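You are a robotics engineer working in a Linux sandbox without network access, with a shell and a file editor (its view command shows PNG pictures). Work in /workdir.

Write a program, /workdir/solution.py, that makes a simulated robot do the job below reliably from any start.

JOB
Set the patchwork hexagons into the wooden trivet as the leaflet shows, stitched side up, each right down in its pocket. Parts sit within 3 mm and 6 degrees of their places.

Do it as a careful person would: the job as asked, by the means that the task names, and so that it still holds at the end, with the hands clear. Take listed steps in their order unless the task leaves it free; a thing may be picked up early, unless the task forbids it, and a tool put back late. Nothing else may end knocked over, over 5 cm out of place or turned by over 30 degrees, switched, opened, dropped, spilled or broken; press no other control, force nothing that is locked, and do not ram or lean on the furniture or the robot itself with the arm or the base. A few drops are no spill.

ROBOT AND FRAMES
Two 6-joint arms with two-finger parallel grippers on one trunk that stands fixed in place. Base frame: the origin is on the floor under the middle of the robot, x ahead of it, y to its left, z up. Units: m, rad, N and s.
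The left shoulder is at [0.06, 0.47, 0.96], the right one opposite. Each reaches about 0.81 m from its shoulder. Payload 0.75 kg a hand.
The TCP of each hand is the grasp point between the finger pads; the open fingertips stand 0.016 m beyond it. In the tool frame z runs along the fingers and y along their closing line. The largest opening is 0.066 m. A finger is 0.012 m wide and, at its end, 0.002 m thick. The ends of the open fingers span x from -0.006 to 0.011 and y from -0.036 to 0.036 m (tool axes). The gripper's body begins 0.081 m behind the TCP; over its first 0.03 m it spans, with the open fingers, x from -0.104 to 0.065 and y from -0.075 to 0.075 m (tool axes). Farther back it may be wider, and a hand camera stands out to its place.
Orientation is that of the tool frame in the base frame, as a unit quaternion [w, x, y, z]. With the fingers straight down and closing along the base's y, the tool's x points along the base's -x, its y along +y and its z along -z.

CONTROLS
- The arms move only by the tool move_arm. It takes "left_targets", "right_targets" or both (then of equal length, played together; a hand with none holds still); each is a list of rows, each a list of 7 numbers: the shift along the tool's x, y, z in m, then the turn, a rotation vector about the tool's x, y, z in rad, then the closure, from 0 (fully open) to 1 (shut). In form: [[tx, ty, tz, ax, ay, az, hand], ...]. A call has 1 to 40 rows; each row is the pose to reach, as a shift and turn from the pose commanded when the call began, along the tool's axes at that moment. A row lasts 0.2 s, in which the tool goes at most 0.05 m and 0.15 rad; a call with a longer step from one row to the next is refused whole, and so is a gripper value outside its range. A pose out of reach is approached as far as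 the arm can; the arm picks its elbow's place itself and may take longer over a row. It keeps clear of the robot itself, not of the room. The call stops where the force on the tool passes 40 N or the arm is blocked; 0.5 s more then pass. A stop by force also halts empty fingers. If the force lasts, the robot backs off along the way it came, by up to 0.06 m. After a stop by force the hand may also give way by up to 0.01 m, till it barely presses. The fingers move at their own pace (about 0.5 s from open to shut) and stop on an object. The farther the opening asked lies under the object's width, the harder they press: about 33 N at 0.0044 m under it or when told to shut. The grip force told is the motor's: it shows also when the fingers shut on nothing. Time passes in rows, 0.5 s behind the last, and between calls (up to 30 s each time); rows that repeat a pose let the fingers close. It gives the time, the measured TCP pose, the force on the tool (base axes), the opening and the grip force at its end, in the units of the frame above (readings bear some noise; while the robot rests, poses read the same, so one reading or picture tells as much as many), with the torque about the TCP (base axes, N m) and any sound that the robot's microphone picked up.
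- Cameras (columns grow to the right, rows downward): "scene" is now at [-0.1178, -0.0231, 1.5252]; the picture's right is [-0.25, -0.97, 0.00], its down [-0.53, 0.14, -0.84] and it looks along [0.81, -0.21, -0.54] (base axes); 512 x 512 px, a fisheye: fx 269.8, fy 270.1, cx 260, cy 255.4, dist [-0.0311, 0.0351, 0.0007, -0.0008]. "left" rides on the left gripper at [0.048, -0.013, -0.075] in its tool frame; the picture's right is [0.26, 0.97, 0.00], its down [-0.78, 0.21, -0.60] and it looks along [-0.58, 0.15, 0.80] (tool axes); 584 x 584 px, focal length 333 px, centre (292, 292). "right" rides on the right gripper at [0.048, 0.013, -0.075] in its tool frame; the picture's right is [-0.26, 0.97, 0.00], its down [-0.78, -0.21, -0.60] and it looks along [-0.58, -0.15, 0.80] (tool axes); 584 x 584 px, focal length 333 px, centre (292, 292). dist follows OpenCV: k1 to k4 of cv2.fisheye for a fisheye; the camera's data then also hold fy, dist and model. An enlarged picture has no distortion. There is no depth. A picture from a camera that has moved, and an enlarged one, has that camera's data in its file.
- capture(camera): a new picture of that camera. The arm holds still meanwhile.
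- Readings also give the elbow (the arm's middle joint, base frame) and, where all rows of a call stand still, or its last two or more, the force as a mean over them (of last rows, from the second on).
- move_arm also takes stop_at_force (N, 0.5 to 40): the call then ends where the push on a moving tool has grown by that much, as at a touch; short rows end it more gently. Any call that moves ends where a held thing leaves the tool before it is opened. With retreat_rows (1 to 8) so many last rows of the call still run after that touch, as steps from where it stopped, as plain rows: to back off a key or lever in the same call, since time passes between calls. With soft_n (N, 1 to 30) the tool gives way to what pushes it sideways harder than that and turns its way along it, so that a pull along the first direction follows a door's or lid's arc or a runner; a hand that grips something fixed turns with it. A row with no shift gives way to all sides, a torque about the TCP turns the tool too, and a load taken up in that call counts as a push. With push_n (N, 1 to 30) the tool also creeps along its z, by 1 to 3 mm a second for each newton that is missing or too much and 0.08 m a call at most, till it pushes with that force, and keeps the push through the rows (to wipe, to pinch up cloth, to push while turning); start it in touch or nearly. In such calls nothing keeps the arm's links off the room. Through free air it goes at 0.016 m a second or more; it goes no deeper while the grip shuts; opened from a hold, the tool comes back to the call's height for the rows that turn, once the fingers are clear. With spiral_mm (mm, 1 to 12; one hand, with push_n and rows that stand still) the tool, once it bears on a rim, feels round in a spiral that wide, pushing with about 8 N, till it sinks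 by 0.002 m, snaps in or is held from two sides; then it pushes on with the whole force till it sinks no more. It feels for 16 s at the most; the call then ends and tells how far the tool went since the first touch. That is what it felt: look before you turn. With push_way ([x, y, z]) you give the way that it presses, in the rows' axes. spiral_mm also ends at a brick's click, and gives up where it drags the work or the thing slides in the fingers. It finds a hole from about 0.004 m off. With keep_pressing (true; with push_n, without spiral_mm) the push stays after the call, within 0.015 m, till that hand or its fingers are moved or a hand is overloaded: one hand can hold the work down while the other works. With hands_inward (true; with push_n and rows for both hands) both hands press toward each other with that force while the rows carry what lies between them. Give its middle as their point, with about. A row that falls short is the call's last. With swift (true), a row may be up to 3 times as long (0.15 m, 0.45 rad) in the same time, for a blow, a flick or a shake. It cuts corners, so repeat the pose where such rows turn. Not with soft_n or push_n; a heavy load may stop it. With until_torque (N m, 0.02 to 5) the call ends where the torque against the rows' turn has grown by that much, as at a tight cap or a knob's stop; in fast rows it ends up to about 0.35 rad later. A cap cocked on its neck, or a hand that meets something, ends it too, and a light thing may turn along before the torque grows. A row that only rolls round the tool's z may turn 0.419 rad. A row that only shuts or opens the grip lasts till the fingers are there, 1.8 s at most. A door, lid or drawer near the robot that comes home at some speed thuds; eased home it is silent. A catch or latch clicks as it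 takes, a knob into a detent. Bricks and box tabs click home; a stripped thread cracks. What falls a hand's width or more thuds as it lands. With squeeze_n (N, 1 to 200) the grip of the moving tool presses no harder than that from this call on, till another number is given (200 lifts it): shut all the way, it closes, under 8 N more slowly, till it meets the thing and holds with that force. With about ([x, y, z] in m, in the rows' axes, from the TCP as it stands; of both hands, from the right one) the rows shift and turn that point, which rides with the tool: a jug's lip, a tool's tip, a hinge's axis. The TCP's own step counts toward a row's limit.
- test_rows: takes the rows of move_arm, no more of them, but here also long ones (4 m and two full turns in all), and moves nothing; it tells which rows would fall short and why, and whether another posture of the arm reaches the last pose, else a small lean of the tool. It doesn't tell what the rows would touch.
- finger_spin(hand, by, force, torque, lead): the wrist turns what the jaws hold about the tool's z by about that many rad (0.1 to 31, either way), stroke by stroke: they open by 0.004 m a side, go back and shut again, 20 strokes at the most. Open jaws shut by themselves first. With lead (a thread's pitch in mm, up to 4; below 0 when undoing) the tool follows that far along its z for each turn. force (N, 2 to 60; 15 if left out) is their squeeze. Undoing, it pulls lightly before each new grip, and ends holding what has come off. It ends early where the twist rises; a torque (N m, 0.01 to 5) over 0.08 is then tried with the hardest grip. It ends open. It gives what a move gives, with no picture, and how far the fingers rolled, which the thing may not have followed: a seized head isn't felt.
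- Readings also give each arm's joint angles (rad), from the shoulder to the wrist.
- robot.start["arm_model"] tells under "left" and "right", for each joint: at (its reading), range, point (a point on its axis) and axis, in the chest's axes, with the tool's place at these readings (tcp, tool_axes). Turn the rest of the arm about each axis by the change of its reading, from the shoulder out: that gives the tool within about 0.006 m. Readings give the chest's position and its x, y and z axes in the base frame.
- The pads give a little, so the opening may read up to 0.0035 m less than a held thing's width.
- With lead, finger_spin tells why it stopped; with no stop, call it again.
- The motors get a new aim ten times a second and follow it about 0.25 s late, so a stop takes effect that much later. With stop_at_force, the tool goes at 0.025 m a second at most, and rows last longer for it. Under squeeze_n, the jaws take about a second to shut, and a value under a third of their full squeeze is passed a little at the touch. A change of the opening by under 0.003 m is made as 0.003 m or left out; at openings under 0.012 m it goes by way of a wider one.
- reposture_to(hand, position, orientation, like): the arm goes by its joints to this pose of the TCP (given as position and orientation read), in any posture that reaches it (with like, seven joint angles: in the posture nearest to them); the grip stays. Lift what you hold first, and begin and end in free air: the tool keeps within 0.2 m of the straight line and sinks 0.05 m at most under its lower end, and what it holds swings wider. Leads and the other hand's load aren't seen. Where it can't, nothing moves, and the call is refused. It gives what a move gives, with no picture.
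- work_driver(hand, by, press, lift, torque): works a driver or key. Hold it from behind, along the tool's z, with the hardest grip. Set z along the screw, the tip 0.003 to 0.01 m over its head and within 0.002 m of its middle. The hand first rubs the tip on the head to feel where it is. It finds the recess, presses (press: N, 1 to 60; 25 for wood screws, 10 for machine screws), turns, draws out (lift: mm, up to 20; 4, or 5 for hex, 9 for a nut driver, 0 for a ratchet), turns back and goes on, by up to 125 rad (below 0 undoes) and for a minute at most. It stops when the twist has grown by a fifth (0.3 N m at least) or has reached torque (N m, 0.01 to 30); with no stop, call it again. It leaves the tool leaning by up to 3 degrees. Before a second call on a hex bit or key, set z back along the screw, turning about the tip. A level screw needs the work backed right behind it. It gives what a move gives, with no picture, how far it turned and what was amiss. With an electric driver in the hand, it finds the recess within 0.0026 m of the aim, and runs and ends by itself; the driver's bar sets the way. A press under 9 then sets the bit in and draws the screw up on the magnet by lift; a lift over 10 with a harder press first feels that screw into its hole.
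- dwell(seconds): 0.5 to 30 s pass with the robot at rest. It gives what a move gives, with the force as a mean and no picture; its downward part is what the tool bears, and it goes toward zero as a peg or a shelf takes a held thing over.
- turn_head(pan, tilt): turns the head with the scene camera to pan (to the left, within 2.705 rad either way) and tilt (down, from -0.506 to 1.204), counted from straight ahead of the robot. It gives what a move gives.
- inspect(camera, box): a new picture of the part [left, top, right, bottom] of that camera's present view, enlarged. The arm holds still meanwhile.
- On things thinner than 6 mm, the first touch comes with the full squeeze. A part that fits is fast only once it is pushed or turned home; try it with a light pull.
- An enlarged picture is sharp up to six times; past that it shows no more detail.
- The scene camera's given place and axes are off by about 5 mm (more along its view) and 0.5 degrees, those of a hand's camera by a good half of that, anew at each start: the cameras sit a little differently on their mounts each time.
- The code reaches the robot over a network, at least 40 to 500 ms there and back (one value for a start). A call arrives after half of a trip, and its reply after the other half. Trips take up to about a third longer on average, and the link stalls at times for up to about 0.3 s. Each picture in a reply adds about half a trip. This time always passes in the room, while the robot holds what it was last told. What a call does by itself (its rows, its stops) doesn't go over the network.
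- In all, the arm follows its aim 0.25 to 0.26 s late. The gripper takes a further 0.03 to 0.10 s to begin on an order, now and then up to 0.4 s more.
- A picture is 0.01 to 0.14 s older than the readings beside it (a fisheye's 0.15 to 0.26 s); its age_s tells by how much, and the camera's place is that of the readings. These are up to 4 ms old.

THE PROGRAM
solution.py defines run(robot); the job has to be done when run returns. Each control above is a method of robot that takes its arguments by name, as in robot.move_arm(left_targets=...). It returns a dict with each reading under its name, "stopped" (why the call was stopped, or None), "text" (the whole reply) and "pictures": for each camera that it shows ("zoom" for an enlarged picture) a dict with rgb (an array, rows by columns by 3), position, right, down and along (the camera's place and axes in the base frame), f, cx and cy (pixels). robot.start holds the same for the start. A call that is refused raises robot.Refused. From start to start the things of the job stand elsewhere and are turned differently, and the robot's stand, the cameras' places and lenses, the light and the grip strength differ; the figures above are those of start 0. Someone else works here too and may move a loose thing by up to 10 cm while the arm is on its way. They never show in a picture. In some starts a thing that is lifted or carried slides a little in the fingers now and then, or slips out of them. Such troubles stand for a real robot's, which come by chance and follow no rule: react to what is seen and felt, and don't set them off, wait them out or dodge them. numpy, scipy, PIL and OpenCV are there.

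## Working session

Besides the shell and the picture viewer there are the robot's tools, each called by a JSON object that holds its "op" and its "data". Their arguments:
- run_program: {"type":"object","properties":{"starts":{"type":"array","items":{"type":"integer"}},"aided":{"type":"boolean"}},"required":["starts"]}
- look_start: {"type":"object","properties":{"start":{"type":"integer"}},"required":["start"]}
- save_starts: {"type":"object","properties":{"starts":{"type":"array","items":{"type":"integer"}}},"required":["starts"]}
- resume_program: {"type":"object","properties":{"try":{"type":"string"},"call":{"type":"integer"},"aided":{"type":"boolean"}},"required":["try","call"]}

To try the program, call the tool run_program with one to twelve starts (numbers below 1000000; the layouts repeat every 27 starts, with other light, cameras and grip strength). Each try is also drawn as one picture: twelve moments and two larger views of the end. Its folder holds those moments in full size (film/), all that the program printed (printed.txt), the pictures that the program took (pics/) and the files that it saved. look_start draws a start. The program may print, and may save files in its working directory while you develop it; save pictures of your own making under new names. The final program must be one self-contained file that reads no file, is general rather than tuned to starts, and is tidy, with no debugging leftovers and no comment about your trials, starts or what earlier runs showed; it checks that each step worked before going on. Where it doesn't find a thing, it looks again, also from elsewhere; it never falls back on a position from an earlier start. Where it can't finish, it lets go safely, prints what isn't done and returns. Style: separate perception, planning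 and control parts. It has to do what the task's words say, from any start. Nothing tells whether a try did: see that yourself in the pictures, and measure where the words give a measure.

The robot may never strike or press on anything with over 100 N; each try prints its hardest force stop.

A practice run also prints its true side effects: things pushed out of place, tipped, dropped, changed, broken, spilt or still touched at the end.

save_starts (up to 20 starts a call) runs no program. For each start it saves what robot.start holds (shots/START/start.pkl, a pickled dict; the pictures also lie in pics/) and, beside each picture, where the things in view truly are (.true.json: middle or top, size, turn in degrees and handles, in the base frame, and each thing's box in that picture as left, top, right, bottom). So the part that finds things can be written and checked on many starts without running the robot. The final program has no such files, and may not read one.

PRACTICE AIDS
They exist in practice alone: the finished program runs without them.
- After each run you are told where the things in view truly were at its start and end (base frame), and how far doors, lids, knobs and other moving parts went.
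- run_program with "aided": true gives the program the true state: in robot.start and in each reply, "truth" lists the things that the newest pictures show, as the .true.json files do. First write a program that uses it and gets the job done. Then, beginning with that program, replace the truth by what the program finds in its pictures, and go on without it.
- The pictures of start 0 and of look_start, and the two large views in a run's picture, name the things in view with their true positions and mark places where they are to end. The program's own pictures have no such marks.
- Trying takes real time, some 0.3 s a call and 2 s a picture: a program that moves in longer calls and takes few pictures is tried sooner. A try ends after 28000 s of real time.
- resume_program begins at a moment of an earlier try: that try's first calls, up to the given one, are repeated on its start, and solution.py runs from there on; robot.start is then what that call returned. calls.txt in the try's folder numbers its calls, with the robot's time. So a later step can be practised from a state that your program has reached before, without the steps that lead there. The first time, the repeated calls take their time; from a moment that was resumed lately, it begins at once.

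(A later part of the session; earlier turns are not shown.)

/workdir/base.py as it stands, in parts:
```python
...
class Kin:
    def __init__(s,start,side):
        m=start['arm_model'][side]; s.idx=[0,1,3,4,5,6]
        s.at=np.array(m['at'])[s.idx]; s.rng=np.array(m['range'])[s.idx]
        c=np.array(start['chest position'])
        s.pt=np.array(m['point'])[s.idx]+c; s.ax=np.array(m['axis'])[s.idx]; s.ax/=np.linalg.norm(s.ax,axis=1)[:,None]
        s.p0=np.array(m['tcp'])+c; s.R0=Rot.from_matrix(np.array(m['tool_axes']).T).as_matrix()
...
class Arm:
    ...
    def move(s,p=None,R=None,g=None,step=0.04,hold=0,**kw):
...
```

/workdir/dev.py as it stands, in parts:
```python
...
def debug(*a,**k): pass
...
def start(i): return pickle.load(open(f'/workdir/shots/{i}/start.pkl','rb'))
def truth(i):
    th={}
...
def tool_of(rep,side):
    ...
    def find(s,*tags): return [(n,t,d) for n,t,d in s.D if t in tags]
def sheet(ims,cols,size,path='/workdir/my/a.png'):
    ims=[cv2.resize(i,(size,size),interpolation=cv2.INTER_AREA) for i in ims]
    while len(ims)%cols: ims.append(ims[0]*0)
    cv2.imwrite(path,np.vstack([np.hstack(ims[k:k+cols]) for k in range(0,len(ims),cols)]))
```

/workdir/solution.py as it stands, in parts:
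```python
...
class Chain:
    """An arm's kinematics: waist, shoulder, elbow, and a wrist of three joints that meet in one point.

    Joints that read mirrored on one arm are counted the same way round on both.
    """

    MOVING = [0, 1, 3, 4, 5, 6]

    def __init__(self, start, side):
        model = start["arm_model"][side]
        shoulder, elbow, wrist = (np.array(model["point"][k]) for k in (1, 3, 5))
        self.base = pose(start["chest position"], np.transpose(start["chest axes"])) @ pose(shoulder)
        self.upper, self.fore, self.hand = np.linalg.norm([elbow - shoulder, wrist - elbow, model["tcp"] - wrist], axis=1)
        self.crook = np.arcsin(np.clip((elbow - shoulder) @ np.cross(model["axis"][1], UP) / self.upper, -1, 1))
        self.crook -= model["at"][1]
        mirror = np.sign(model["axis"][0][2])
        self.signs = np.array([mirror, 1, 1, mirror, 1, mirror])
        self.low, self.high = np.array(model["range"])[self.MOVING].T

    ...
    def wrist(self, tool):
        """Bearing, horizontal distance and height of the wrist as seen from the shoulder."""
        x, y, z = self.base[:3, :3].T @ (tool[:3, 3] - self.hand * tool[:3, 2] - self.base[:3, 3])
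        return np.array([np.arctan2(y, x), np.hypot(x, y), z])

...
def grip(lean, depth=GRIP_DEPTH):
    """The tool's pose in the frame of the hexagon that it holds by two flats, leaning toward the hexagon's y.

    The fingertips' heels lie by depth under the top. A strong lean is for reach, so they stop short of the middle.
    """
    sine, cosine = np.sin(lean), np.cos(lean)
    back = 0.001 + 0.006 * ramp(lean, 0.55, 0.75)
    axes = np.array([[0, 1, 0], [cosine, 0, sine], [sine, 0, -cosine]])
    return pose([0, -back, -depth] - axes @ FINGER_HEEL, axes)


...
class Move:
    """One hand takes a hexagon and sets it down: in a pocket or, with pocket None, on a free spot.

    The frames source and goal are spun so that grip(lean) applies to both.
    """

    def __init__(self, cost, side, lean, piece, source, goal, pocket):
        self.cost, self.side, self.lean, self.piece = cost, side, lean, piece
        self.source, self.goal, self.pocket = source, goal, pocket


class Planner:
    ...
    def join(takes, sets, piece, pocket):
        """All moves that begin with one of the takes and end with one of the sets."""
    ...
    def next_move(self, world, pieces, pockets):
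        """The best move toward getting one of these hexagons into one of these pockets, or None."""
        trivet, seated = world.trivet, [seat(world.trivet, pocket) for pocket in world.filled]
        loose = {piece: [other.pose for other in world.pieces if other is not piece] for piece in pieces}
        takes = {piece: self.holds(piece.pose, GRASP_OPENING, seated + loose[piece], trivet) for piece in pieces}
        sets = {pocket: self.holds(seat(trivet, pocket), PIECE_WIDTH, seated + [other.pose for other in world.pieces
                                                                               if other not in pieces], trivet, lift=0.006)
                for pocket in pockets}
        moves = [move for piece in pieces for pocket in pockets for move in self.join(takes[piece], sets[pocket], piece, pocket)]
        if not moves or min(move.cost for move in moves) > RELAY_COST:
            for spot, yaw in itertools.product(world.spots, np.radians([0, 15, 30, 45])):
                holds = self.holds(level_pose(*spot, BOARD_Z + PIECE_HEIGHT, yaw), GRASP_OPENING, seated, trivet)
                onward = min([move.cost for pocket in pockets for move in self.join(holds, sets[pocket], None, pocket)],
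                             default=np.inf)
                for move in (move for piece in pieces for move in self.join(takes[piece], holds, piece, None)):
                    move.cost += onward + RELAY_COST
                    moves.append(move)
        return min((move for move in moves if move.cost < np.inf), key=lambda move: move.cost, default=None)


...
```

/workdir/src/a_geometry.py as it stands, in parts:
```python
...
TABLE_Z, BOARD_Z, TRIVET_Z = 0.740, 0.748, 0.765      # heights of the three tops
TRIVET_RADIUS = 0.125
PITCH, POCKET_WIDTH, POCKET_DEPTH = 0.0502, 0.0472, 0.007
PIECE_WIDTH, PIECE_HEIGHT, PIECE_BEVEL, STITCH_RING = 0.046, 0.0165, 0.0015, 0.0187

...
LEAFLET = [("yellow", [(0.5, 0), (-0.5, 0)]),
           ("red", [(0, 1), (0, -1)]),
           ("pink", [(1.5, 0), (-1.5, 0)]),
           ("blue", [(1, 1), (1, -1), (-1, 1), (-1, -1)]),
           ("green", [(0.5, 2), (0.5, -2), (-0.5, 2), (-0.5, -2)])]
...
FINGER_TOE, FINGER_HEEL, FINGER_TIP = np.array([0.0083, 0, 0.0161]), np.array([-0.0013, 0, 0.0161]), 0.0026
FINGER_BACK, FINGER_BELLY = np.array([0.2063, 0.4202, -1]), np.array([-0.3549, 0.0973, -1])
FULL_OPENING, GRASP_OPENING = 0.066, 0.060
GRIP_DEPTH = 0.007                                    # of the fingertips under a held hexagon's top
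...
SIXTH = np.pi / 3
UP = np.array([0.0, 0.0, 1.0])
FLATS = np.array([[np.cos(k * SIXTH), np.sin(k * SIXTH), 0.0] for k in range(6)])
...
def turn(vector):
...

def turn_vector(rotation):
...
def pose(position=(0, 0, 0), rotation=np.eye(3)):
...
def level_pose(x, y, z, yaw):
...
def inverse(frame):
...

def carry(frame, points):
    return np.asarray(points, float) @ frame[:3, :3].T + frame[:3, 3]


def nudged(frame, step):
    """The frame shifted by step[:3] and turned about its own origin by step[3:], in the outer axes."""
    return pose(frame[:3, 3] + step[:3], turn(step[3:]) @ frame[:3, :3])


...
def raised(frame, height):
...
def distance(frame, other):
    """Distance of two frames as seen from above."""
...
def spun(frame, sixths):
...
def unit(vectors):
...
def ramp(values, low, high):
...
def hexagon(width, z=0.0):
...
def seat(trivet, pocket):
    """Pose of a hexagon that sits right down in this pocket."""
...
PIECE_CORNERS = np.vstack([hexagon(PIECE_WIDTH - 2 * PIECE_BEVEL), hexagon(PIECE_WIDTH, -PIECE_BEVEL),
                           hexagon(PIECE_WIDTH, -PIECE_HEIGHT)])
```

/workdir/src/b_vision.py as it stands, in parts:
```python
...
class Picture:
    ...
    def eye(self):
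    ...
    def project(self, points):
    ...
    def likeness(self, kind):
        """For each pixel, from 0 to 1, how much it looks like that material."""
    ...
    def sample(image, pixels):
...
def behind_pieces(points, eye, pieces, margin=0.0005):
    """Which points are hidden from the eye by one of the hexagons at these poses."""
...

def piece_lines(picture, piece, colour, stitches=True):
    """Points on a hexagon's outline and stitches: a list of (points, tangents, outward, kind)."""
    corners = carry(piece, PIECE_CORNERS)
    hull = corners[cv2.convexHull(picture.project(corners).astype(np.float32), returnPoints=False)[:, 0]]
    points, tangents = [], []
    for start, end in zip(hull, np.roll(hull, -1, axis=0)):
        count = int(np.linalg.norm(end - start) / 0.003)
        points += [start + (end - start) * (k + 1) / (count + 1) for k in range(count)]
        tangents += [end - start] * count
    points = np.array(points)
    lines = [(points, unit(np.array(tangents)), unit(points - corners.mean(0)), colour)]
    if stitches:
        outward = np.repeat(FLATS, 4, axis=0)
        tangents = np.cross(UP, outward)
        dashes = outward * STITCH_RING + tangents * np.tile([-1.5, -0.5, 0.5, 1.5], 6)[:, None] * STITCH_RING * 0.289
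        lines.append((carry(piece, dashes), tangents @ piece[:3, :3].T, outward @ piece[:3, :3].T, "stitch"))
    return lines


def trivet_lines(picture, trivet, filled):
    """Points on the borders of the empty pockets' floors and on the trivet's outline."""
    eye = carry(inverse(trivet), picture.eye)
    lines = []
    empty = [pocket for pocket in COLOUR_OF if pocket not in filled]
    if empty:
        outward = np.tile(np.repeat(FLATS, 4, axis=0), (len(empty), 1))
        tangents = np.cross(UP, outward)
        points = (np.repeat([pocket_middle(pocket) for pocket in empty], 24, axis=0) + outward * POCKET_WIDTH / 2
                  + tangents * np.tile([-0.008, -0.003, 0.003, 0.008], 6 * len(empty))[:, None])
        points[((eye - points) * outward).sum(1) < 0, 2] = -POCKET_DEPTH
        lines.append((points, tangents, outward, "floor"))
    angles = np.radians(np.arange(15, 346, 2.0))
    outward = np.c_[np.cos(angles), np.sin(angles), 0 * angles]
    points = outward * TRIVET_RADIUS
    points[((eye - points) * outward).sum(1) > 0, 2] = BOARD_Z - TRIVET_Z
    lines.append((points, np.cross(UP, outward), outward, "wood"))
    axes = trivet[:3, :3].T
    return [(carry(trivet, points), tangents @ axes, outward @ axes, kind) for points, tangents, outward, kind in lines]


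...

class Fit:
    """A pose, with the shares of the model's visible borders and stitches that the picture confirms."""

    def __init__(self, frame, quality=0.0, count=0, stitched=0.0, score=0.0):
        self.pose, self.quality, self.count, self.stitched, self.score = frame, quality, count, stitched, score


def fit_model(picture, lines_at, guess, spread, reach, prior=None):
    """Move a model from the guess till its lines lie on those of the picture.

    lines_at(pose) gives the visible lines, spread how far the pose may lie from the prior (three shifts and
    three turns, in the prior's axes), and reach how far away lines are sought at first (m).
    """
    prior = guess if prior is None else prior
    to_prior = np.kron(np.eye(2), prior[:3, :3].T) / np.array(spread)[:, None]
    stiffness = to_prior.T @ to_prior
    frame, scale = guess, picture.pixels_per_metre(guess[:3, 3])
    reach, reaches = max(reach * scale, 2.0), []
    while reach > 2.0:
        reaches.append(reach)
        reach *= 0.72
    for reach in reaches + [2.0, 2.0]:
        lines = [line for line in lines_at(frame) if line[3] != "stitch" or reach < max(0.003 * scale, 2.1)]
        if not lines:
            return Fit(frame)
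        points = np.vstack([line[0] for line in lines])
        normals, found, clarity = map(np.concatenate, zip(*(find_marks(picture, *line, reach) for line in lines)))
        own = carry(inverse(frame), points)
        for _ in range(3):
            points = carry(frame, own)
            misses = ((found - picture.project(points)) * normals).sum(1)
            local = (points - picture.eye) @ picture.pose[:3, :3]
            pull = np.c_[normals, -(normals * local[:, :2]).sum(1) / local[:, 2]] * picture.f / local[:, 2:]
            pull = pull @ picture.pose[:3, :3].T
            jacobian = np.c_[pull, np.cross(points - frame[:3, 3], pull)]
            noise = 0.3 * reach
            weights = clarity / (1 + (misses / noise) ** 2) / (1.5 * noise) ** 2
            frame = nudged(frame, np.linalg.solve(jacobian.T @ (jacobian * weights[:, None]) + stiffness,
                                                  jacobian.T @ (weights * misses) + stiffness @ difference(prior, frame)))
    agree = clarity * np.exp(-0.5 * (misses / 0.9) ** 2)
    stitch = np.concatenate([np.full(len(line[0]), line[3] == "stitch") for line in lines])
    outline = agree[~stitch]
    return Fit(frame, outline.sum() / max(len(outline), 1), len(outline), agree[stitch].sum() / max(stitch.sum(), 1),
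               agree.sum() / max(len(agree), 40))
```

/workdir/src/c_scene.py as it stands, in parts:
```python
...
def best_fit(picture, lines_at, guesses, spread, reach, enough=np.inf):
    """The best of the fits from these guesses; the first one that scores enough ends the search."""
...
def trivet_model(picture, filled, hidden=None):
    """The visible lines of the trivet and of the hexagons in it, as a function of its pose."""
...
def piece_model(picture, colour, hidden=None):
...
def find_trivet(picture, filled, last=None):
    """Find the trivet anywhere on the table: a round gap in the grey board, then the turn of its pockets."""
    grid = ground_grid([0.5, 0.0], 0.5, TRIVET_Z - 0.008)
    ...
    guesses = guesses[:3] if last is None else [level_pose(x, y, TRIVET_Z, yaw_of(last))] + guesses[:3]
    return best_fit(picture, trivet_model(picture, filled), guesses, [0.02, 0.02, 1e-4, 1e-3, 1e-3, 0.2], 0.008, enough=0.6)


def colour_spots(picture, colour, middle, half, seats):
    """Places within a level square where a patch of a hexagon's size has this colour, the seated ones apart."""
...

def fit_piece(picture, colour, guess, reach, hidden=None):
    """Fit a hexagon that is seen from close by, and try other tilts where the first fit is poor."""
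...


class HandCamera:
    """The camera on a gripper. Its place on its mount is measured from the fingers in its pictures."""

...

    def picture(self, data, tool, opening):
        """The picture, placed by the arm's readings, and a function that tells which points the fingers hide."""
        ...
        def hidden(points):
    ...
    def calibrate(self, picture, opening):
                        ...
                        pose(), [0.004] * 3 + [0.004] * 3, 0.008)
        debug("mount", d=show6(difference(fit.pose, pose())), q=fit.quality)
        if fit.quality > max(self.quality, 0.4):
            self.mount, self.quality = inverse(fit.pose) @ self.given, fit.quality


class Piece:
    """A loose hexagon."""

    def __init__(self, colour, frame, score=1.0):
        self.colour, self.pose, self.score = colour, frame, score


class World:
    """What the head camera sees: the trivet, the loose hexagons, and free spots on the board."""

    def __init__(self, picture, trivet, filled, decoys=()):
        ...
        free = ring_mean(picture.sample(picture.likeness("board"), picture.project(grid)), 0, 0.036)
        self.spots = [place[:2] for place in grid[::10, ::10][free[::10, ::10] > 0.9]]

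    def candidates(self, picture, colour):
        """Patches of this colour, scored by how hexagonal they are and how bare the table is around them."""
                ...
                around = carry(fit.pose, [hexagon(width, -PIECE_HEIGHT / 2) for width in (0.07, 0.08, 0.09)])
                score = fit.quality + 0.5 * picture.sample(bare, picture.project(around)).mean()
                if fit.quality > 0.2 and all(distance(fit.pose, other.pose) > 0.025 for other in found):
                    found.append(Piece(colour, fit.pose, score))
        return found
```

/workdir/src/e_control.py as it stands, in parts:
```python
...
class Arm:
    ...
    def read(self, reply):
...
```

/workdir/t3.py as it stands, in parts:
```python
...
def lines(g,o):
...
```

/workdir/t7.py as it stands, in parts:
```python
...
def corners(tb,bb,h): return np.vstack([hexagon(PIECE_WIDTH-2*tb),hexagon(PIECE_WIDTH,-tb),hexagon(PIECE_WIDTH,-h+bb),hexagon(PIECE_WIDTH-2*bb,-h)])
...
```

```bash
cd /workdir && python - <<'E'
p='/workdir/src/a_geometry.py'; s=open(p).read()
s=s.replace("0.046, 0.0165, 0.0015","0.046, 0.017, 0.0015")
s=s.replace('''                           hexagon(PIECE_WIDTH, -PIECE_HEIGHT)])''','''                           hexagon(PIECE_WIDTH, PIECE_BEVEL - PIECE_HEIGHT),
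                           hexagon(PIECE_WIDTH - 2 * PIECE_BEVEL, -PIECE_HEIGHT)])''')
i=s.index("FULL_OPENING, GRASP"); j=s.index("SIXTH = ")
s=s[:i]+'''FULL_OPENING, GRASP_OPENING, RELEASE_OPENING = 0.066, 0.060, 0.050
GRIP_DEPTH = 0.007                                    # of the fingertips under a held hexagon's top
SQUEEZE = 18.0                                        # N

'''+s[j:]
s=s.replace('''def carry(frame, points):
    return np.asarray(points, float) @ frame[:3, :3].T + frame[:3, 3]
''','''def carry(frame, points):
    return np.asarray(points, float) @ frame[:3, :3].T + frame[:3, 3]


def shifted(frame, x, y, z):
    """The frame moved along its own axes."""
    return frame @ pose([x, y, z])
''')
open(p,'w').write(s)
p='/workdir/src/b_vision.py'; s=open(p).read()
s=s.replace('''        points[((eye - points) * outward).sum(1) < 0, 2] = -POCKET_DEPTH
        lines.append((points, tangents, outward, "floor"))
''','''        slant = ((points - eye) * outward).sum(1) / eye[2]
        points[slant > 0, 2] = -POCKET_DEPTH
        clear = (slant < 0.03) | (slant > 0.3)        # a wall seen edge-on runs together with its rim
        lines.append((points[clear], tangents[clear], outward[clear], "floor"))
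''')
i=s.index("class Fit:"); j=s.index("def fit_model")
s=s[:i]+'''class Fit:
    """A pose, and how well the picture confirms each visible point of the model there, by kind of line."""

    def __init__(self, frame, marks):
        self.pose, self.marks = frame, marks
        self.score = self.share(*marks, least=40)

    def share(self, *kinds, least=1):
        marks = [mark for kind in kinds for mark in self.marks.get(kind, [])]
        return sum(marks) / max(len(marks), least)


'''+s[j:]
s=s.replace("return Fit(frame)\n","return Fit(frame, {})\n")
i=s.index("    agree = clarity")
s=s[:i]+'''    marks = np.split(clarity * np.exp(-0.5 * (misses / 0.9) ** 2), np.cumsum([len(line[0]) for line in lines]))
    return Fit(frame, {line[3]: mark for line, mark in zip(lines, marks)})
'''
s=s.replace("def piece_lines(picture, piece, colour, stitches=True):","def piece_lines(picture, piece, colour):")
s=s.replace('''    lines = [(points, unit(np.array(tangents)), unit(points - corners.mean(0)), colour)]
    if stitches:
        outward = np.repeat(FLATS, 4, axis=0)
        tangents = np.cross(UP, outward)
        dashes = outward * STITCH_RING + tangents * np.tile([-1.5, -0.5, 0.5, 1.5], 6)[:, None] * STITCH_RING * 0.289
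        lines.append((carry(piece, dashes), tangents @ piece[:3, :3].T, outward @ piece[:3, :3].T, "stitch"))
    return lines
''','''    outline = (points, unit(np.array(tangents)), unit(points - corners.mean(0)), colour)
    outward = np.repeat(FLATS, 4, axis=0)
    tangents = np.cross(UP, outward)
    dashes = (outward + tangents * np.tile([-1.5, -0.5, 0.5, 1.5], 6)[:, None] * 0.289) * STITCH_RING
    return [outline, (carry(piece, dashes), tangents @ piece[:3, :3].T, outward @ piece[:3, :3].T, "stitch")]
''')
open(p,'w').write(s)
p='/workdir/src/c_scene.py'; s=open(p).read()
s=s.replace("fit.quality > max(self.quality, 0.4)","fit.score > max(self.quality, 0.4)").replace("inverse(fit.pose) @ self.given, fit.quality","inverse(fit.pose) @ self.given, fit.score").replace("q=fit.quality)","q=fit.score)")
s=s.replace("0.008, enough=0.6)\n\n\ndef colour_spots","0.008, enough=0.4)\n\n\ndef colour_spots")
i=s.index("def fit_piece("); j=s.index("class HandCamera")
s=s[:i]+'''def fit_piece(picture, colour, guess, reach, hidden=None, level=False):
    """Fit a hexagon seen from close by. Unless it is known to lie level, try other tilts where the fit is poor."""
    tilts = [np.zeros(3)] + ([] if level else list(FLATS * 0.25))
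    guesses = [guess @ pose(rotation=turn(tilt)) for tilt in tilts]
    spread = [0.02] * 3 + [0.04 if level else 0.2] * 2 + [0.2]
    return best_fit(picture, piece_model(picture, colour, hidden), guesses, spread, reach, enough=0.65)


def seek_piece(picture, colour, guess, hidden, seats, level):
    """Fit the hexagon of this colour that lies nearest to the guess, whatever its turn; None if there is none."""
    places = colour_spots(picture, colour, guess[:3, 3], 0.08, seats)
    place = min(places, key=lambda place: np.linalg.norm(place - guess[:3, 3]), default=None)
    if place is None or np.linalg.norm(place - guess[:3, 3]) > 0.04:
        return None

    def covered(points):
        return hidden(points) | behind_pieces(points, picture.eye, seats, -0.0005)
    best = None
    for yaw in (0, SIXTH / 3, -SIXTH / 3):
        fit = fit_piece(picture, colour, pose(place, turn(UP * yaw) @ guess[:3, :3]), 0.008, covered, level)
        if best is None or fit.score > best.score:
            best = fit
        if best.score > 0.6:
            break
    return best if best.score > 0.25 else None


def seek_trivet(picture, filled, guess, hidden):
    """Fit the trivet as a hand sees it; None unless its outline and its pockets agree with the picture."""
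    model = trivet_model(picture, filled, hidden)
    offsets = [(0, 0), (0.018, 0), (-0.018, 0), (0, 0.018), (0, -0.018)]
    guesses = [shifted(guess, x, y, 0) for x, y in offsets]
    fit = best_fit(picture, model, [guess], [0.02] * 3 + [0.1] * 3, 0.004)
    if fit.score < 0.5:
        fit = max(fit, best_fit(picture, model, guesses, [0.02] * 3 + [0.1] * 3, 0.01, enough=0.5), key=lambda fit: fit.score)
    debug("tfit", sc=fit.score, **{kind[:2] if kind != "floor" else "fl": f"{fit.share(kind):.2f}/{len(marks)}" for kind, marks in fit.marks.items()})
    return fit if fit.score > 0.28 and (fit.share("wood") > 0.15 or len(fit.marks.get("wood", [])) < 12) else None


'''+s[j:]
i=s.index("class Piece:"); j=s.index("class World")
s=s[:i]+'''class Piece:
    """A loose hexagon; level tells that it lies well within the board."""

    def __init__(self, colour, frame, score=1.0, level=False):
        self.colour, self.pose, self.score, self.level = colour, frame, score, level


'''+s[j:]
s=s.replace('''                score = fit.quality + 0.5 * picture.sample(bare, picture.project(around)).mean()
                if fit.quality > 0.2 and all(distance(fit.pose, other.pose) > 0.025 for other in found):
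                    found.append(Piece(colour, fit.pose, score))
''','''                around = picture.project(around)
                score = fit.share(colour) + 0.5 * picture.sample(bare, around).mean()
                level = picture.sample(picture.likeness("board"), around)[1:].min() > 0.4
                if fit.share(colour) > 0.2 and all(distance(fit.pose, other.pose) > 0.025 for other in found):
                    found.append(Piece(colour, fit.pose, score, level))
''')
s=s.replace("self.spots = [place[:2] for place in grid[::10, ::10][free[::10, ::10] > 0.9]]","self.spots = grid[::10, ::10][free[::10, ::10] > 0.9] + UP * PIECE_HEIGHT")
open(p,'w').write(s)
E
cat > src/d_planning.py <<'E'


# ======================================================================================================
# Planning: the arms' kinematics, grips, and the choice of the next move
# ======================================================================================================

LEANS = np.radians([15, 22, 28, 33, 37, 40, 42, 44])  # of the fingers from the vertical; far pockets need much
MOST_STRAIN = 4.0
RELAY_COST = 1.5                                      # of setting a hexagon down on the way, to grip it anew

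# Small tilts with which a hexagon still enters its pocket, where they ease the arm's posture, and their costs.
EASES = [pose()] + [pose(rotation=turn(flat * angle)) for angle in (0.04, 0.08) for flat in FLATS]
EASE_COSTS = np.repeat([0.0, 0.2, 0.5], [1, 6, 6])


class Chain:
    """An arm's kinematics: waist, shoulder, elbow, and a wrist of three joints that meet in one point.

    Joints that read mirrored on one arm are counted the same way round on both.
    """

    MOVING = [0, 1, 3, 4, 5, 6]

    def __init__(self, start, side):
        model = start["arm_model"][side]
        shoulder, elbow, wrist = (np.array(model["point"][k]) for k in (1, 3, 5))
        self.base = pose(start["chest position"], np.transpose(start["chest axes"])) @ pose(shoulder)
        self.upper, self.fore, self.hand = np.linalg.norm([elbow - shoulder, wrist - elbow, model["tcp"] - wrist], axis=1)
        self.crook = np.arcsin((elbow - shoulder) @ np.cross(model["axis"][1], UP) / self.upper) - model["at"][1]
        mirror = np.sign(model["axis"][0][2])
        self.signs = np.array([mirror, 1, 1, mirror, 1, mirror])
        self.low, self.high = np.array(model["range"])[self.MOVING].T
        self.low[2] = self.crook + 0.09               # the elbow doesn't straighten any further

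    def tool(self, joints):
        waist, shoulder, elbow, twist, bend, roll = joints
        frame = self.base @ pose(rotation=turn([0, 0, waist]))
        for pitch, length in ((shoulder + self.crook, self.upper), (elbow - self.crook, self.fore)):
            frame = shifted(frame @ pose(rotation=turn([0, pitch, 0])), 0, 0, length)
        wrist = turn([0, 0, twist]) @ turn([0, bend, 0]) @ turn([0, 0, roll])
        return shifted(frame @ pose(rotation=wrist), 0, 0, self.hand)

    def wrist(self, tools):
        """Bearing, horizontal distance and height of the wrist as seen from the shoulder."""
        x, y, z = np.moveaxis((inverse(self.base) @ tools @ [0, 0, -self.hand, 1])[..., :3], -1, 0)
        return np.array([np.arctan2(y, x), np.hypot(x, y), z])

    def joints(self, tools):
        """The joints for a pose of the tool, or for an array of poses; beyond reach, those of the stretched arm."""
        waist, out, up = self.wrist(tools)
        cosine = (out ** 2 + up ** 2 - self.upper ** 2 - self.fore ** 2) / (2 * self.upper * self.fore)
        fold = np.arccos(np.clip(cosine, -1, 1))
        slope = np.arctan2(out, up) - np.arctan2(self.fore * np.sin(fold), self.upper + self.fore * np.cos(fold))
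        back = Rotation.from_euler("YZ", -np.c_[np.ravel(slope + fold), np.ravel(waist)]).as_matrix()
        rest = back.reshape(tools.shape[:-2] + (3, 3)) @ self.base[:3, :3].T @ tools[..., :3, :3]
        return np.stack([waist, slope - self.crook, fold + self.crook, np.arctan2(rest[..., 1, 2], rest[..., 0, 2]),
                         np.arccos(np.clip(rest[..., 2, 2], -1, 1)), np.arctan2(rest[..., 2, 1], -rest[..., 2, 0])], -1)

    def strain(self, tools):
        """A cost that grows from 0 as joints near their ends or stand straight, or as the hand leans inward."""
        _, shoulder, elbow, twist, bend, roll = np.moveaxis(self.joints(tools), -1, 0)
        room = np.array([(self.high[1] + 0.02 - shoulder) / 0.08, (elbow - self.low[2] - 0.03) / 0.35,
                         (self.high[3] - abs(twist)) / 0.6, (bend - 0.12) / 0.4, (self.high[4] - bend) / 0.3,
                         (self.high[5] - abs(roll)) / 0.25, (abs(roll) - 0.6) / 0.8])
        return (np.maximum(1 - room, 0) ** 2 + 12 * np.maximum(0.3 - room, 0)).sum(0)

    def eased(self, goal, hold):
        """The goal of a held hexagon, tilted a little if the arm is strained otherwise."""
        goals = goal @ np.array(EASES)
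        return goals[np.argmin(self.strain(goals @ hold) + EASE_COSTS)]

    def sweep(self, start, end):
        """Poses from start to end, round the waist, as a function of the share. What is held level stays level."""
        first, last = self.wrist(start), self.wrist(end)
        twist = turn_vector(turn(UP * (first[0] - last[0])) @ end[:3, :3] @ start[:3, :3].T)

        def between(share):
            waist, out, up = first + share * (last - first)
            axes = turn(UP * (waist - first[0])) @ turn(share * twist) @ start[:3, :3]
            wrist = carry(self.base, [out * np.cos(waist), out * np.sin(waist), up])
            return shifted(pose(wrist, axes), 0, 0, self.hand)
        return between


def grip(lean, depth=GRIP_DEPTH):
    """The tool's pose in the frame of the hexagon that it holds by two flats, leaning toward the hexagon's y.

    The fingertips' heels lie by depth under the top. A strong lean is for reach, so they stop short of the middle.
    """
    sine, cosine = np.sin(lean), np.cos(lean)
    axes = np.array([[0, 1, 0], [cosine, 0, sine], [sine, 0, -cosine]])
    return pose([0, -0.001 - 0.005 * ramp(lean, 0.55, 0.75), -depth] - axes @ FINGER_HEEL, axes)


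def crowding(tools, opening, pieces, trivet):
    """For an array of tool poses, a cost that grows from 0 as the hand nears these hexagons, the trivet or the table."""
    lengths = np.array([0.0, 0.008, 0.016, 0.03])[:, None]
    finger = np.vstack([FINGER_TOE + [0, FINGER_TIP, 0] + lengths * FINGER_BACK, FINGER_HEEL + lengths * FINGER_BELLY])
    body = np.array([[x, y, z] for x, z in ((-0.0966, -0.0853), (-0.1064, -0.1062), (-0.07, -0.1)) for y in (0, 0.021)])
    half = np.vstack([finger + [0, opening / 2, 0], body])
    own, bulky = np.vstack([half, half * [1, -1, 1]]), np.tile(np.arange(len(half)) >= len(finger), 2)
    points = own @ np.swapaxes(tools[..., :3, :3], -1, -2) + tools[..., None, :3, 3]
    local = carry(inverse(trivet), points)
    gaps = np.minimum(points[..., 2] - np.where(bulky, BOARD_Z, TABLE_Z - 0.004),
                      np.maximum(np.hypot(local[..., 0], local[..., 1]) - TRIVET_RADIUS, local[..., 2]))
    for piece in pieces:
        local = carry(inverse(piece), points)
        gaps = np.minimum(gaps, np.maximum((local @ FLATS.T).max(-1) - PIECE_WIDTH / 2, local[..., 2]))
    gaps = (gaps - 0.006 * bulky).min(-1)
    return 0.6 * ramp(gaps, 0.005, 0.0) + 400 * np.maximum(-gaps, 0)


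class Holds:
    """The best ways to hold a hexagon at one pose, for each arm, way round of its wrist, and grip.

    costs has these three axes; frame() gives the hexagon's frame that goes with an entry.
    """

    def __init__(self, chains, grips, frame, opening, others, trivet, in_pocket=False):
        eases = EASES if in_pocket else EASES[:1]
        self.frames = np.array([spun(frame, sixths) for sixths in range(6)])
        tools = (self.frames[:, None] @ np.array(eases))[:, :, None] @ grips
        near = [other for other in others if distance(other, frame) < 0.2]
        extra = crowding(tools[:, :1], opening, near, trivet) + EASE_COSTS[:len(eases), None]
        costs = []
        for chain in chains.values():
            strain = np.maximum(chain.strain(tools), chain.strain(pose(UP * 0.04) @ tools) - 0.5)
            cost = np.where(strain < MOST_STRAIN, strain + extra, np.inf)
            way = chain.joints(tools)[..., 5] > 0
            costs.append([np.where(way == each, cost, np.inf).min(1) for each in (False, True)])
        self.costs, self.choices = np.min(costs, axis=2), np.argmin(costs, axis=2)

    def frame(self, entry):
        return self.frames[self.choices[entry]]


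class Move:
    """One hand takes a hexagon and sets it down: in a pocket or, with pocket None, on a free spot.

    hold is the tool's pose in the hexagon's frame, and source and goal are spun so that it applies to both.
    """

    def __init__(self, cost, side, hold, piece, source, goal, pocket):
        self.cost, self.side, self.hold, self.piece = cost, side, hold, piece
        self.source, self.goal, self.pocket = source, goal, pocket


class Planner:
    def __init__(self, chains):
        self.chains, self.sides = chains, list(chains)
        self.grips = np.array([grip(lean) for lean in LEANS])
        self.lean_costs = ((LEANS - np.radians(30)) / np.radians(20)) ** 2

    def next_move(self, world, pieces, pockets):
        """The best move toward getting one of these hexagons into one of these pockets, or None."""
        takes = []
        for piece in pieces:
            holds = Holds(self.chains, self.grips, piece.pose, GRASP_OPENING, world.obstacles(piece), world.trivet)
            takes.append((piece, holds.costs + self.lean_costs, holds.frame))
        return self.best_move(world, takes, self.grips, pockets)

    def onward_move(self, world, move, tool, pockets):
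        """The best way on for the hexagon of a move, which the hand at this pose already holds."""
        costs = np.full((len(self.sides), 2, 1), np.inf)
        costs[self.sides.index(move.side), int(self.chains[move.side].joints(tool)[5] > 0)] = 0
        return self.best_move(world, [(move.piece, costs, lambda entry: move.source)], move.hold[None], pockets)

    def best_move(self, world, takes, grips, pockets):
        def moves_to(holds, pocket, further=0.0):
            for piece, costs, source in takes:
                total = costs + holds.costs + further
                entry = np.unravel_index(total.argmin(), total.shape)
                yield Move(total[entry], self.sides[entry[0]], grips[entry[2]], piece, source(entry), holds.frame(entry), pocket)

        def pocket_holds(pocket, grips):
            goal = raised(seat(world.trivet, pocket), 0.004)
            return Holds(self.chains, grips, goal, PIECE_WIDTH, others, world.trivet, in_pocket=True)

        others = world.obstacles(*(take[0] for take in takes))
        moves = [move for pocket in pockets for move in moves_to(pocket_holds(pocket, grips), pocket)]
        if min(move.cost for move in moves) > RELAY_COST:
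            sets = np.min([pocket_holds(pocket, self.grips).costs for pocket in pockets], axis=0) + self.lean_costs
            for spot, yaw in itertools.product(world.spots, np.radians([0, 15, 30, 45])):
                relay = (level_pose(*spot, yaw), GRASP_OPENING, world.obstacles(), world.trivet)
                again = Holds(self.chains, self.grips, *relay)
                holds = again if grips is self.grips else Holds(self.chains, grips, *relay)
                moves += moves_to(holds, None, RELAY_COST + (again.costs + sets).min())
        return min((move for move in moves if move.cost < np.inf), key=lambda move: move.cost, default=None)
E
python - <<'E'
p='/workdir/src/c_scene.py'; s=open(p).read()
s=s.replace('''    def candidates(self''','''    def obstacles(self, *apart):
        """The poses of all hexagons but these."""
        return self.seats + [piece.pose for piece in self.pieces if piece not in apart]

    def candidates(self''')
open(p,'w').write(s)
E
cat > t4.py <<'E'
from dev import *
for i in map(int,sys.argv[1:]) if len(sys.argv)>1 else range(27):
    s=start(i); ch={sd:Chain(s,sd) for sd in('left','right')}
    for sd in ch:
        T=tool_of(s,sd); q=ch[sd].joints(T); assert np.abs(q*ch[sd].signs-np.array(s[sd+'_joint angles'])[Chain.MOVING]).max()<0.01; assert np.abs(ch[sd].tool(q)-T).max()<1e-6
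    th=truth(i); tv=[t for t in th if t['name']=='trivet base'][0]
    W=World.__new__(World); W.trivet=level_pose(tv['centre'][0]-0.013,tv['centre'][1],TRIVET_Z,np.radians((tv['yaw']+180)%180-90)); W.filled=[]; W.seats=[]
    W.pieces=[Piece(t['name'].split()[0],level_pose(*t['centre'][:2],t['centre'][2]+0.0085,np.radians(t['yaw']+30))) for t in th if 'hexagon' in t['name']]
    P=Planner(ch); out=[]; t0=time.time()
    for col,pk in LEAFLET:
        while True:
            pks=[p for p in pk if p not in W.filled]
            if not pks: break
            sp=[carry(W.trivet,[x,y,0]) for x in np.arange(-.12,.13,.02) for y in np.arange(-.28,.29,.02) if np.hypot(x,y)>0.162]
            W.spots=[p for p in sp if all(np.linalg.norm(p-q.pose[:3,3])>0.062 for q in W.pieces)]
            m=P.next_move(W,[p for p in W.pieces if p.colour==col],pks)
            if m is None: out.append(col+' NONE'); W.filled.append(pks[0]); continue
            out.append(f"{col[0]}{m.side[0].upper()}{np.degrees(np.arccos(-m.hold[2,2])):.0f}:{m.cost:.1f}"+('*' if m.pocket is None else ''))
            if m.pocket is None: m.piece.pose=m.goal
            else: W.pieces.remove(m.piece); W.filled.append(m.pocket); W.seats.append(seat(W.trivet,m.pocket))
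    print(i,W.trivet[:2,3].round(2),' '.join(o for o in out if 'NONE' in o or float(o.split(':')[1][:3])>0.6),round(time.time()-t0,1))
E
export OMP_NUM_THREADS=1; timeout 550 python t4.py
```

```text
0 [0.56 0.05] rR40:2.0* pR28:1.8* bL33:1.1 0.8
1 [ 0.56 -0.06] yL40:2.0* pL28:1.9* bL42:0.7 bR42:1.4 0.7
2 [0.51 0.05] rR40:0.7 0.2
3 [0.46 0.15] rR28:1.5* bL22:0.8 gL22:0.7 0.5
4 [0.51 0.09] rR44:3.4* bL22:0.7 gL22:0.7 0.5
5 [0.56 0.05] red NONE bL33:0.8 0.5
6 [0.51 0.1 ] rR37:1.6* bL28:0.8 0.5
7 [0.51 0.05] rR40:0.7 gL28:0.7 0.2
8 [0.55 0.04] rR33:1.7* bL33:1.1 0.5
9 [0.52 0.1 ] rR37:1.7* bL22:0.7 0.6
10 [0.51 0.1 ] rR28:1.5* 0.4
11 [0.51 0.1 ] rR28:1.5* bL22:0.7 gR28:0.7 0.5
12 [0.51 0.1 ] rR42:2.0* 0.5
13 [0.51 0.08] rR28:1.5* gL28:0.7 0.5
14 [0.51 0.05] rR40:0.7 gL28:0.7 0.2
15 [0.56 0.  ] yL40:1.8* pL42:0.9 bR33:0.7 0.4
16 [0.46 0.05] bL22:0.7 gL22:0.9 0.2
17 [0.51 0.1 ] rR28:1.5* pR28:1.8* 0.9
18 [0.46 0.1 ] rR28:1.5* bL22:0.8 gL22:1.2 0.4
19 [0.51 0.05] yL40:1.1 rR28:1.5* gL28:0.7 0.4
20 [0.51 0.  ]  0.2
21 [0.51 0.  ]  0.2
22 [0.46 0.13] rR28:1.5* bL22:0.8 gL22:0.8 0.5
23 [0.52 0.09] red NONE gL28:0.7 0.4
24 [0.56 0.05] yellow NONE rR40:2.0* 0.5
25 [0.51 0.1 ] rR28:1.5* 0.4
26 [0.51 0.04]  0.2
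```

```bash
cd /workdir && cat > t8.py <<'E'
from dev import *
s=start(0); ch={sd:Chain(s,sd) for sd in('left','right')}
for i in range(27):
    th=truth(i); out=[]
    for t in th:
        if 'hexagon' not in t['name']: continue
        P=level_pose(*t['centre'][:2],t['centre'][2]+0.0085,np.radians(t['yaw']+30))
        best=min(((float(c.strain(spun(P,k)@grip(np.radians(l)))),l,sd,k) for sd,c in ch.items() for k in range(6) for l in (15,22,28,33,37,40,42,44,46,48,50)),key=lambda x:x[0]+x[1]*0.02)
        if best[0]>0.5 or best[1]>38:
            c=ch[best[2]]; q=c.joints(spun(P,best[3])@grip(np.radians(best[1]))); d=P[:2,3]-c.base[:2,3]
            out.append(f"{t['name'][:4]} {t['centre']} tilt{t['tilt']} r={np.hypot(*d):.3f} {best[2]} lean{best[1]} strain{best[0]:.1f} q{q.round(2)}")
    if out: print(i,*out,sep='\n   ')
E
export OMP_NUM_THREADS=1; timeout 550 python t8.py
```

```text
0
   red  [0.687, -0.137, 0.756] tilt0 r=0.710 right lean40 strain0.0 q[ 0.59  1.17  0.74 -0.53  0.68 -2.3 ]
1
   yell [0.694, 0.13, 0.756] tilt0 r=0.719 left lean40 strain0.0 q[-0.55  1.16  0.75  0.34  0.58  2.63]
4
   red  [0.648, -0.113, 0.756] tilt0 r=0.688 right lean44 strain1.3 q[ 0.56  0.98  1.17 -0.16  0.23 -2.95]
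5
   red  [0.676, -0.126, 0.756] tilt0 r=0.705 right lean46 strain4.7 q[ 0.52  1.03  1.08 -0.08  0.23 -3.04]
10
   red  [0.649, -0.076, 0.756] tilt0 r=0.709 right lean40 strain0.0 q[0.5  1.15 0.78 0.52 0.64 2.33]
12
   red  [0.665, -0.069, 0.756] tilt0 r=0.726 right lean44 strain0.0 q[0.52 1.16 0.8  0.48 0.49 2.48]
15
   yell [0.716, 0.174, 0.756] tilt0 r=0.720 left lean42 strain0.0 q[-0.35  1.16  0.78 -0.47  0.55 -2.46]
19
   yell [0.666, 0.219, 0.756] tilt0 r=0.656 left lean40 strain0.8 q[-0.4   0.9   1.31  0.15  0.24  2.95]
23
   red  [0.655, -0.091, 0.756] tilt0 r=0.705 right lean40 strain0.0 q[ 0.67  1.15  0.78 -0.56  0.66 -2.26]
24
   yell [0.717, 0.229, 0.756] tilt0 r=0.700 left lean48 strain4.7 q[-0.36  1.01  1.16  0.14  0.14  2.99]
   red  [0.687, -0.137, 0.756] tilt0 r=0.710 right lean40 strain0.0 q[ 0.59  1.17  0.74 -0.53  0.68 -2.3 ]
```

```bash
cd /workdir && cat > t9.py <<'E'
from dev import *
ims=[]
for i in range(27):
    th=truth(i); im=np.full((400,400,3),255,np.uint8); U=lambda x,y:(int(200-(y-0.05)*380),int(390-(x-0.15)*380))
    for t in th:
        c=t['centre']
        if 'hexagon' in t['name']: cv2.circle(im,U(*c[:2]),10,dict(yellow=(0,200,230),red=(0,0,255),pink=(200,130,255),blue=(255,0,0),green=(0,150,0))[t['name'].split()[0]],-1 if t['tilt']<5 else 3)
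        elif t['name']=='trivet base': cv2.circle(im,U(c[0]-0.013,c[1]),47,(0,80,160),2)
        elif 'board' in t['name']: cv2.rectangle(im,U(c[0]-.17,c[1]-.32),U(c[0]+.17,c[1]+.32),(150,150,150),1)
    for y in (.47,-.47): cv2.circle(im,U(.06,y),int(.71*380),(0,0,0),1)
    cv2.putText(im,str(i),(10,125),0,1,(0,0,0),2); ims.append(im[90:])
ims.append(ims[0]*0); cv2.imwrite('my/a.png',np.vstack([np.hstack(ims[k:k+4]) for k in range(0,28,4)]))
E
python t9.py
```

```text
(no output)
```

View /workdir/my/a.png

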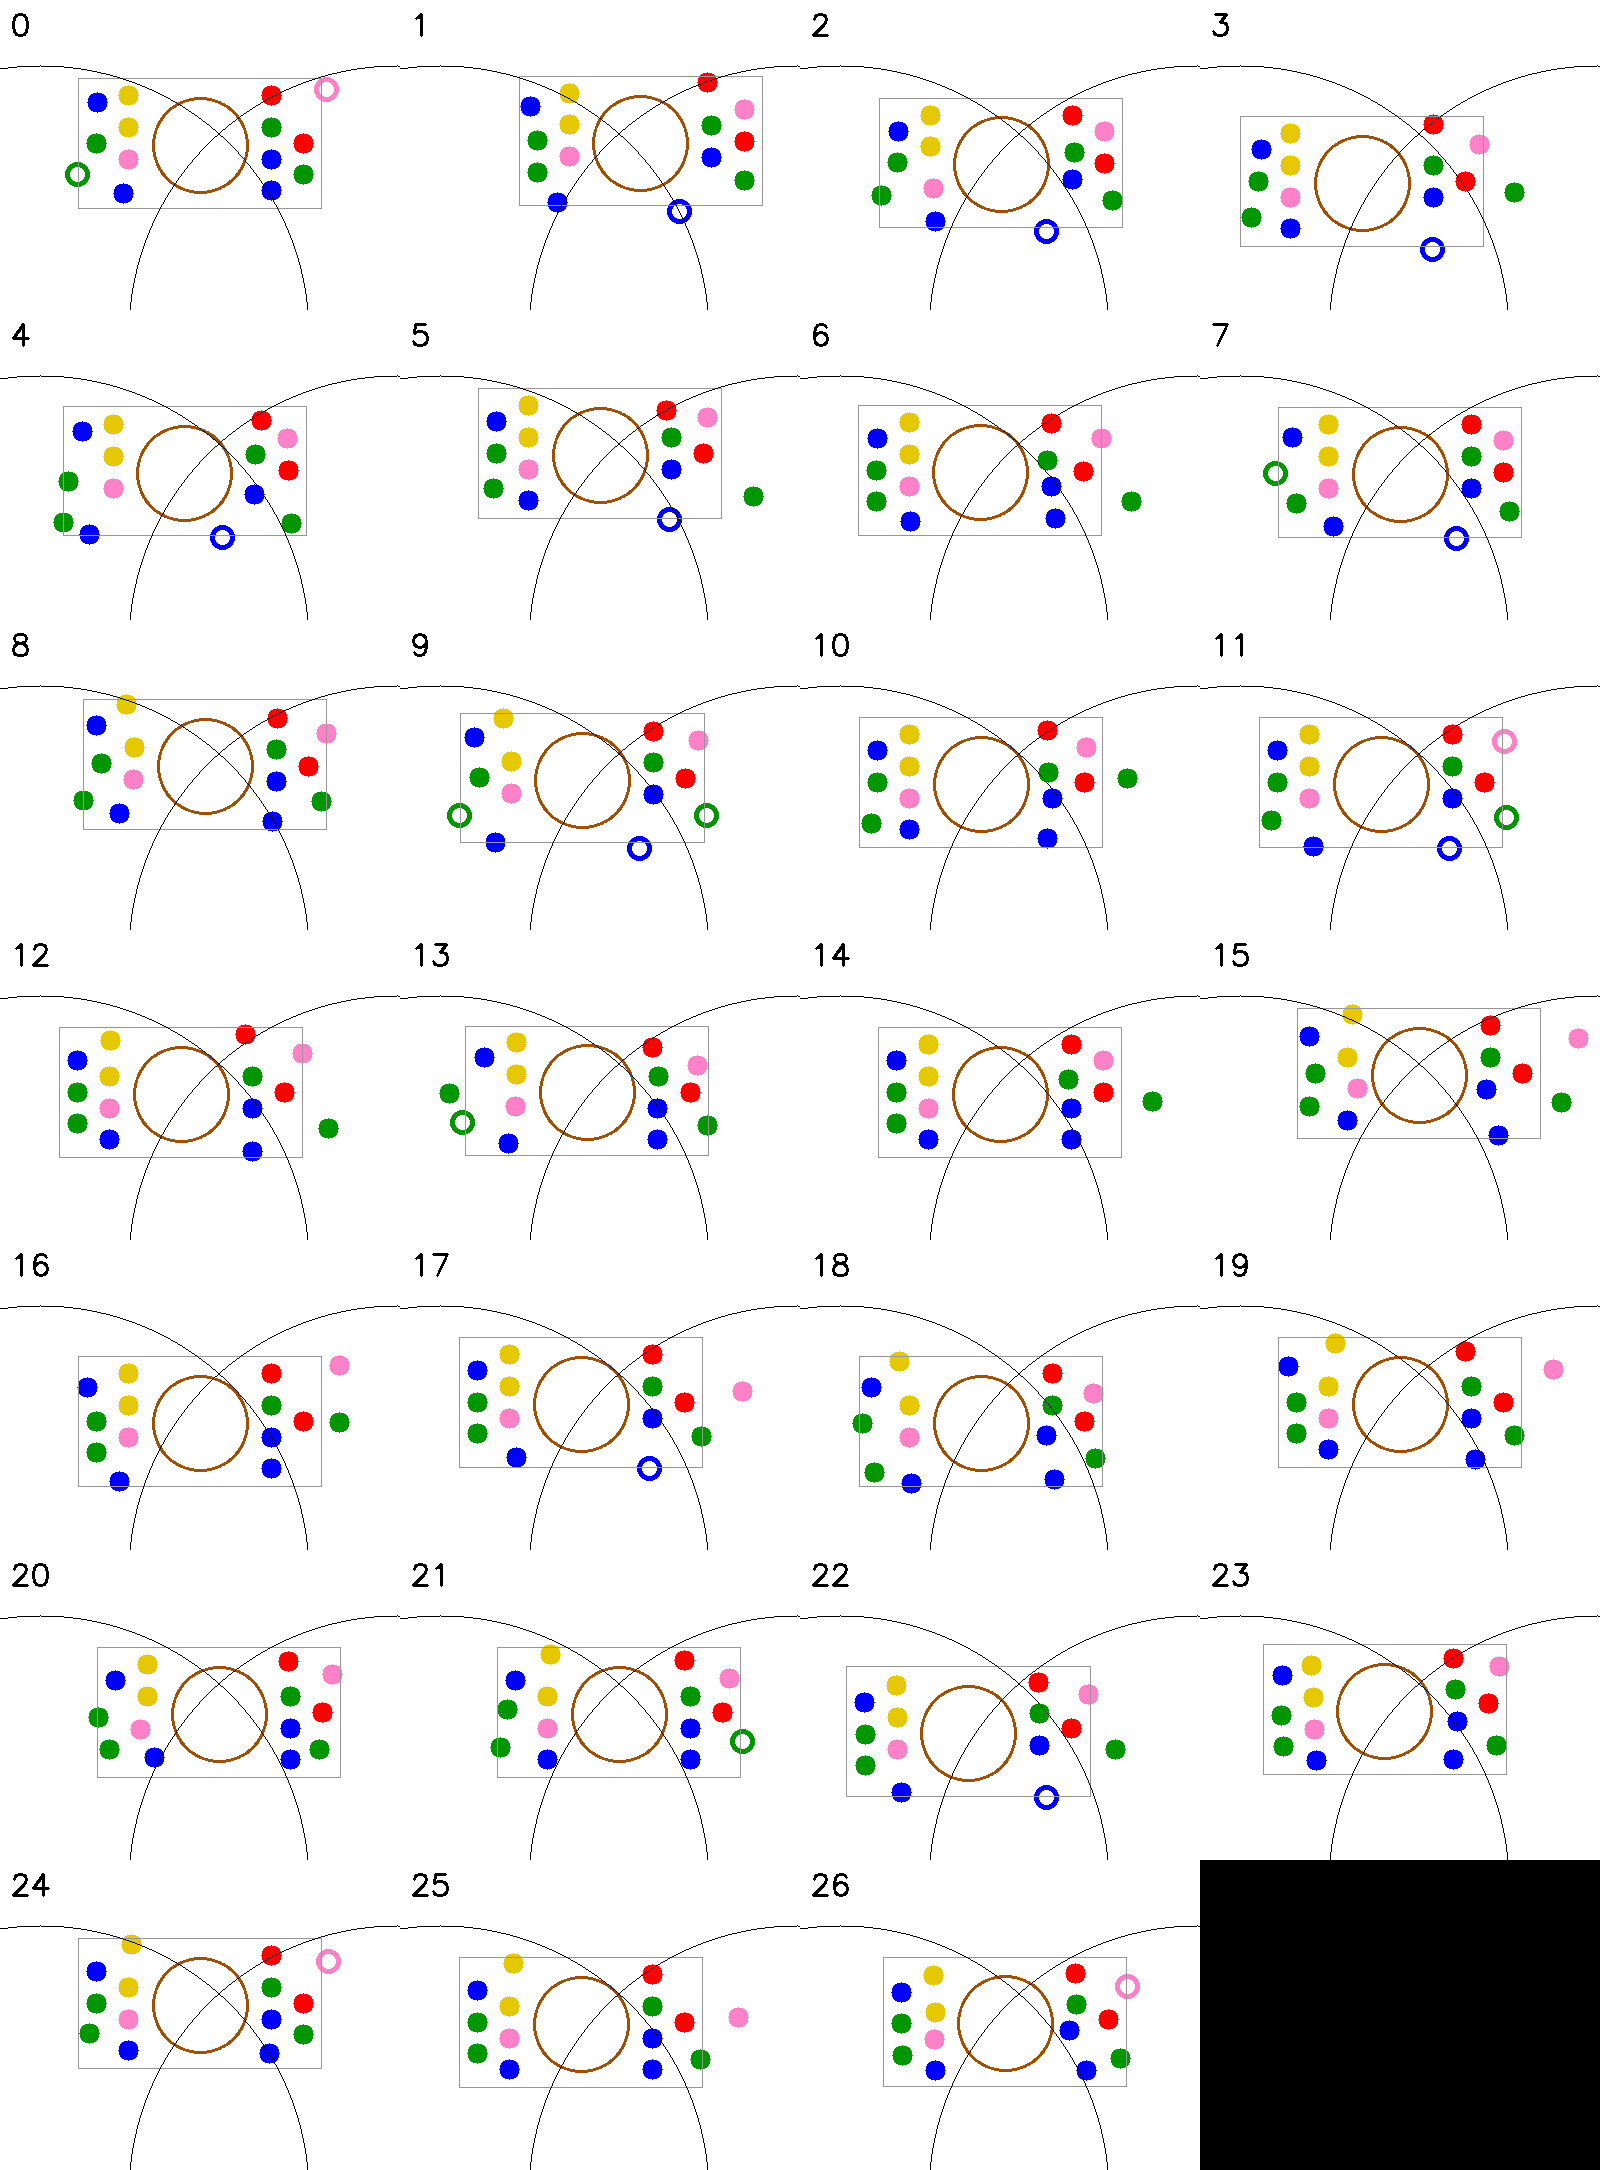

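```bash
cd /workdir && python - <<'E'
p='/workdir/src/d_planning.py'; s=open(p).read()
i=s.index("# Small tilts"); j=s.index("class Chain")
s=s[:i]+'''# Small turns by which a hand may miss a hexagon's own axes where that eases the arm: entering a pocket, taking.
POCKET_EASES = np.array([[0, 0, 0]] + [[size * np.cos(angle), size * np.sin(angle), yaw] for size in (0.04, 0.08)
                                       for angle in np.arange(8) * np.pi / 4 for yaw in (0, -0.02, 0.02)])
TAKE_EASES = np.array([[0, tilt, yaw] for tilt in (0, -0.05, 0.05, -0.1, 0.1) for yaw in (0, -0.06, 0.06)])


def eased_frames(eases):
    """The turns as poses, and their costs."""
    return np.array([pose(rotation=turn(ease)) for ease in eases]), np.abs(eases) @ [5, 5, 8]


'''+s[j:]
s=s.replace('''    def eased(self, goal, hold):
        """The goal of a held hexagon, tilted a little if the arm is strained otherwise."""
        goals = goal @ np.array(EASES)
        return goals[np.argmin(self.strain(goals @ hold) + EASE_COSTS)]
''','''    def eased(self, frame, hold, eases):
        """A hexagon's frame, turned a little if holding it so would strain the arm."""
        turns, costs = eased_frames(eases)
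        return frame @ turns[np.argmin(self.strain(frame @ turns @ hold) + costs)]
''')
s=s.replace('''    def __init__(self, chains, grips, frame, opening, others, trivet, in_pocket=False):
        eases = EASES if in_pocket else EASES[:1]
''','''    def __init__(self, chains, grips, frame, opening, others, trivet, eases=np.zeros((1, 3))):
        turns, turn_costs = eased_frames(eases)
''').replace("(self.frames[:, None] @ np.array(eases))","(self.frames[:, None] @ turns)").replace("EASE_COSTS[:len(eases), None]","turn_costs[:, None]")
s=s.replace("world.obstacles(piece), world.trivet)","world.obstacles(piece), world.trivet, TAKE_EASES)").replace("in_pocket=True","POCKET_EASES")
s=s.replace("RELAY_COST + (again.costs + sets).min())","RELAY_COST + min((again.costs + sets).min(), 10 + again.costs.min()))")
open(p,'w').write(s)
E
export OMP_NUM_THREADS=1; timeout 550 python t4.py
```

```text
(no output)
```

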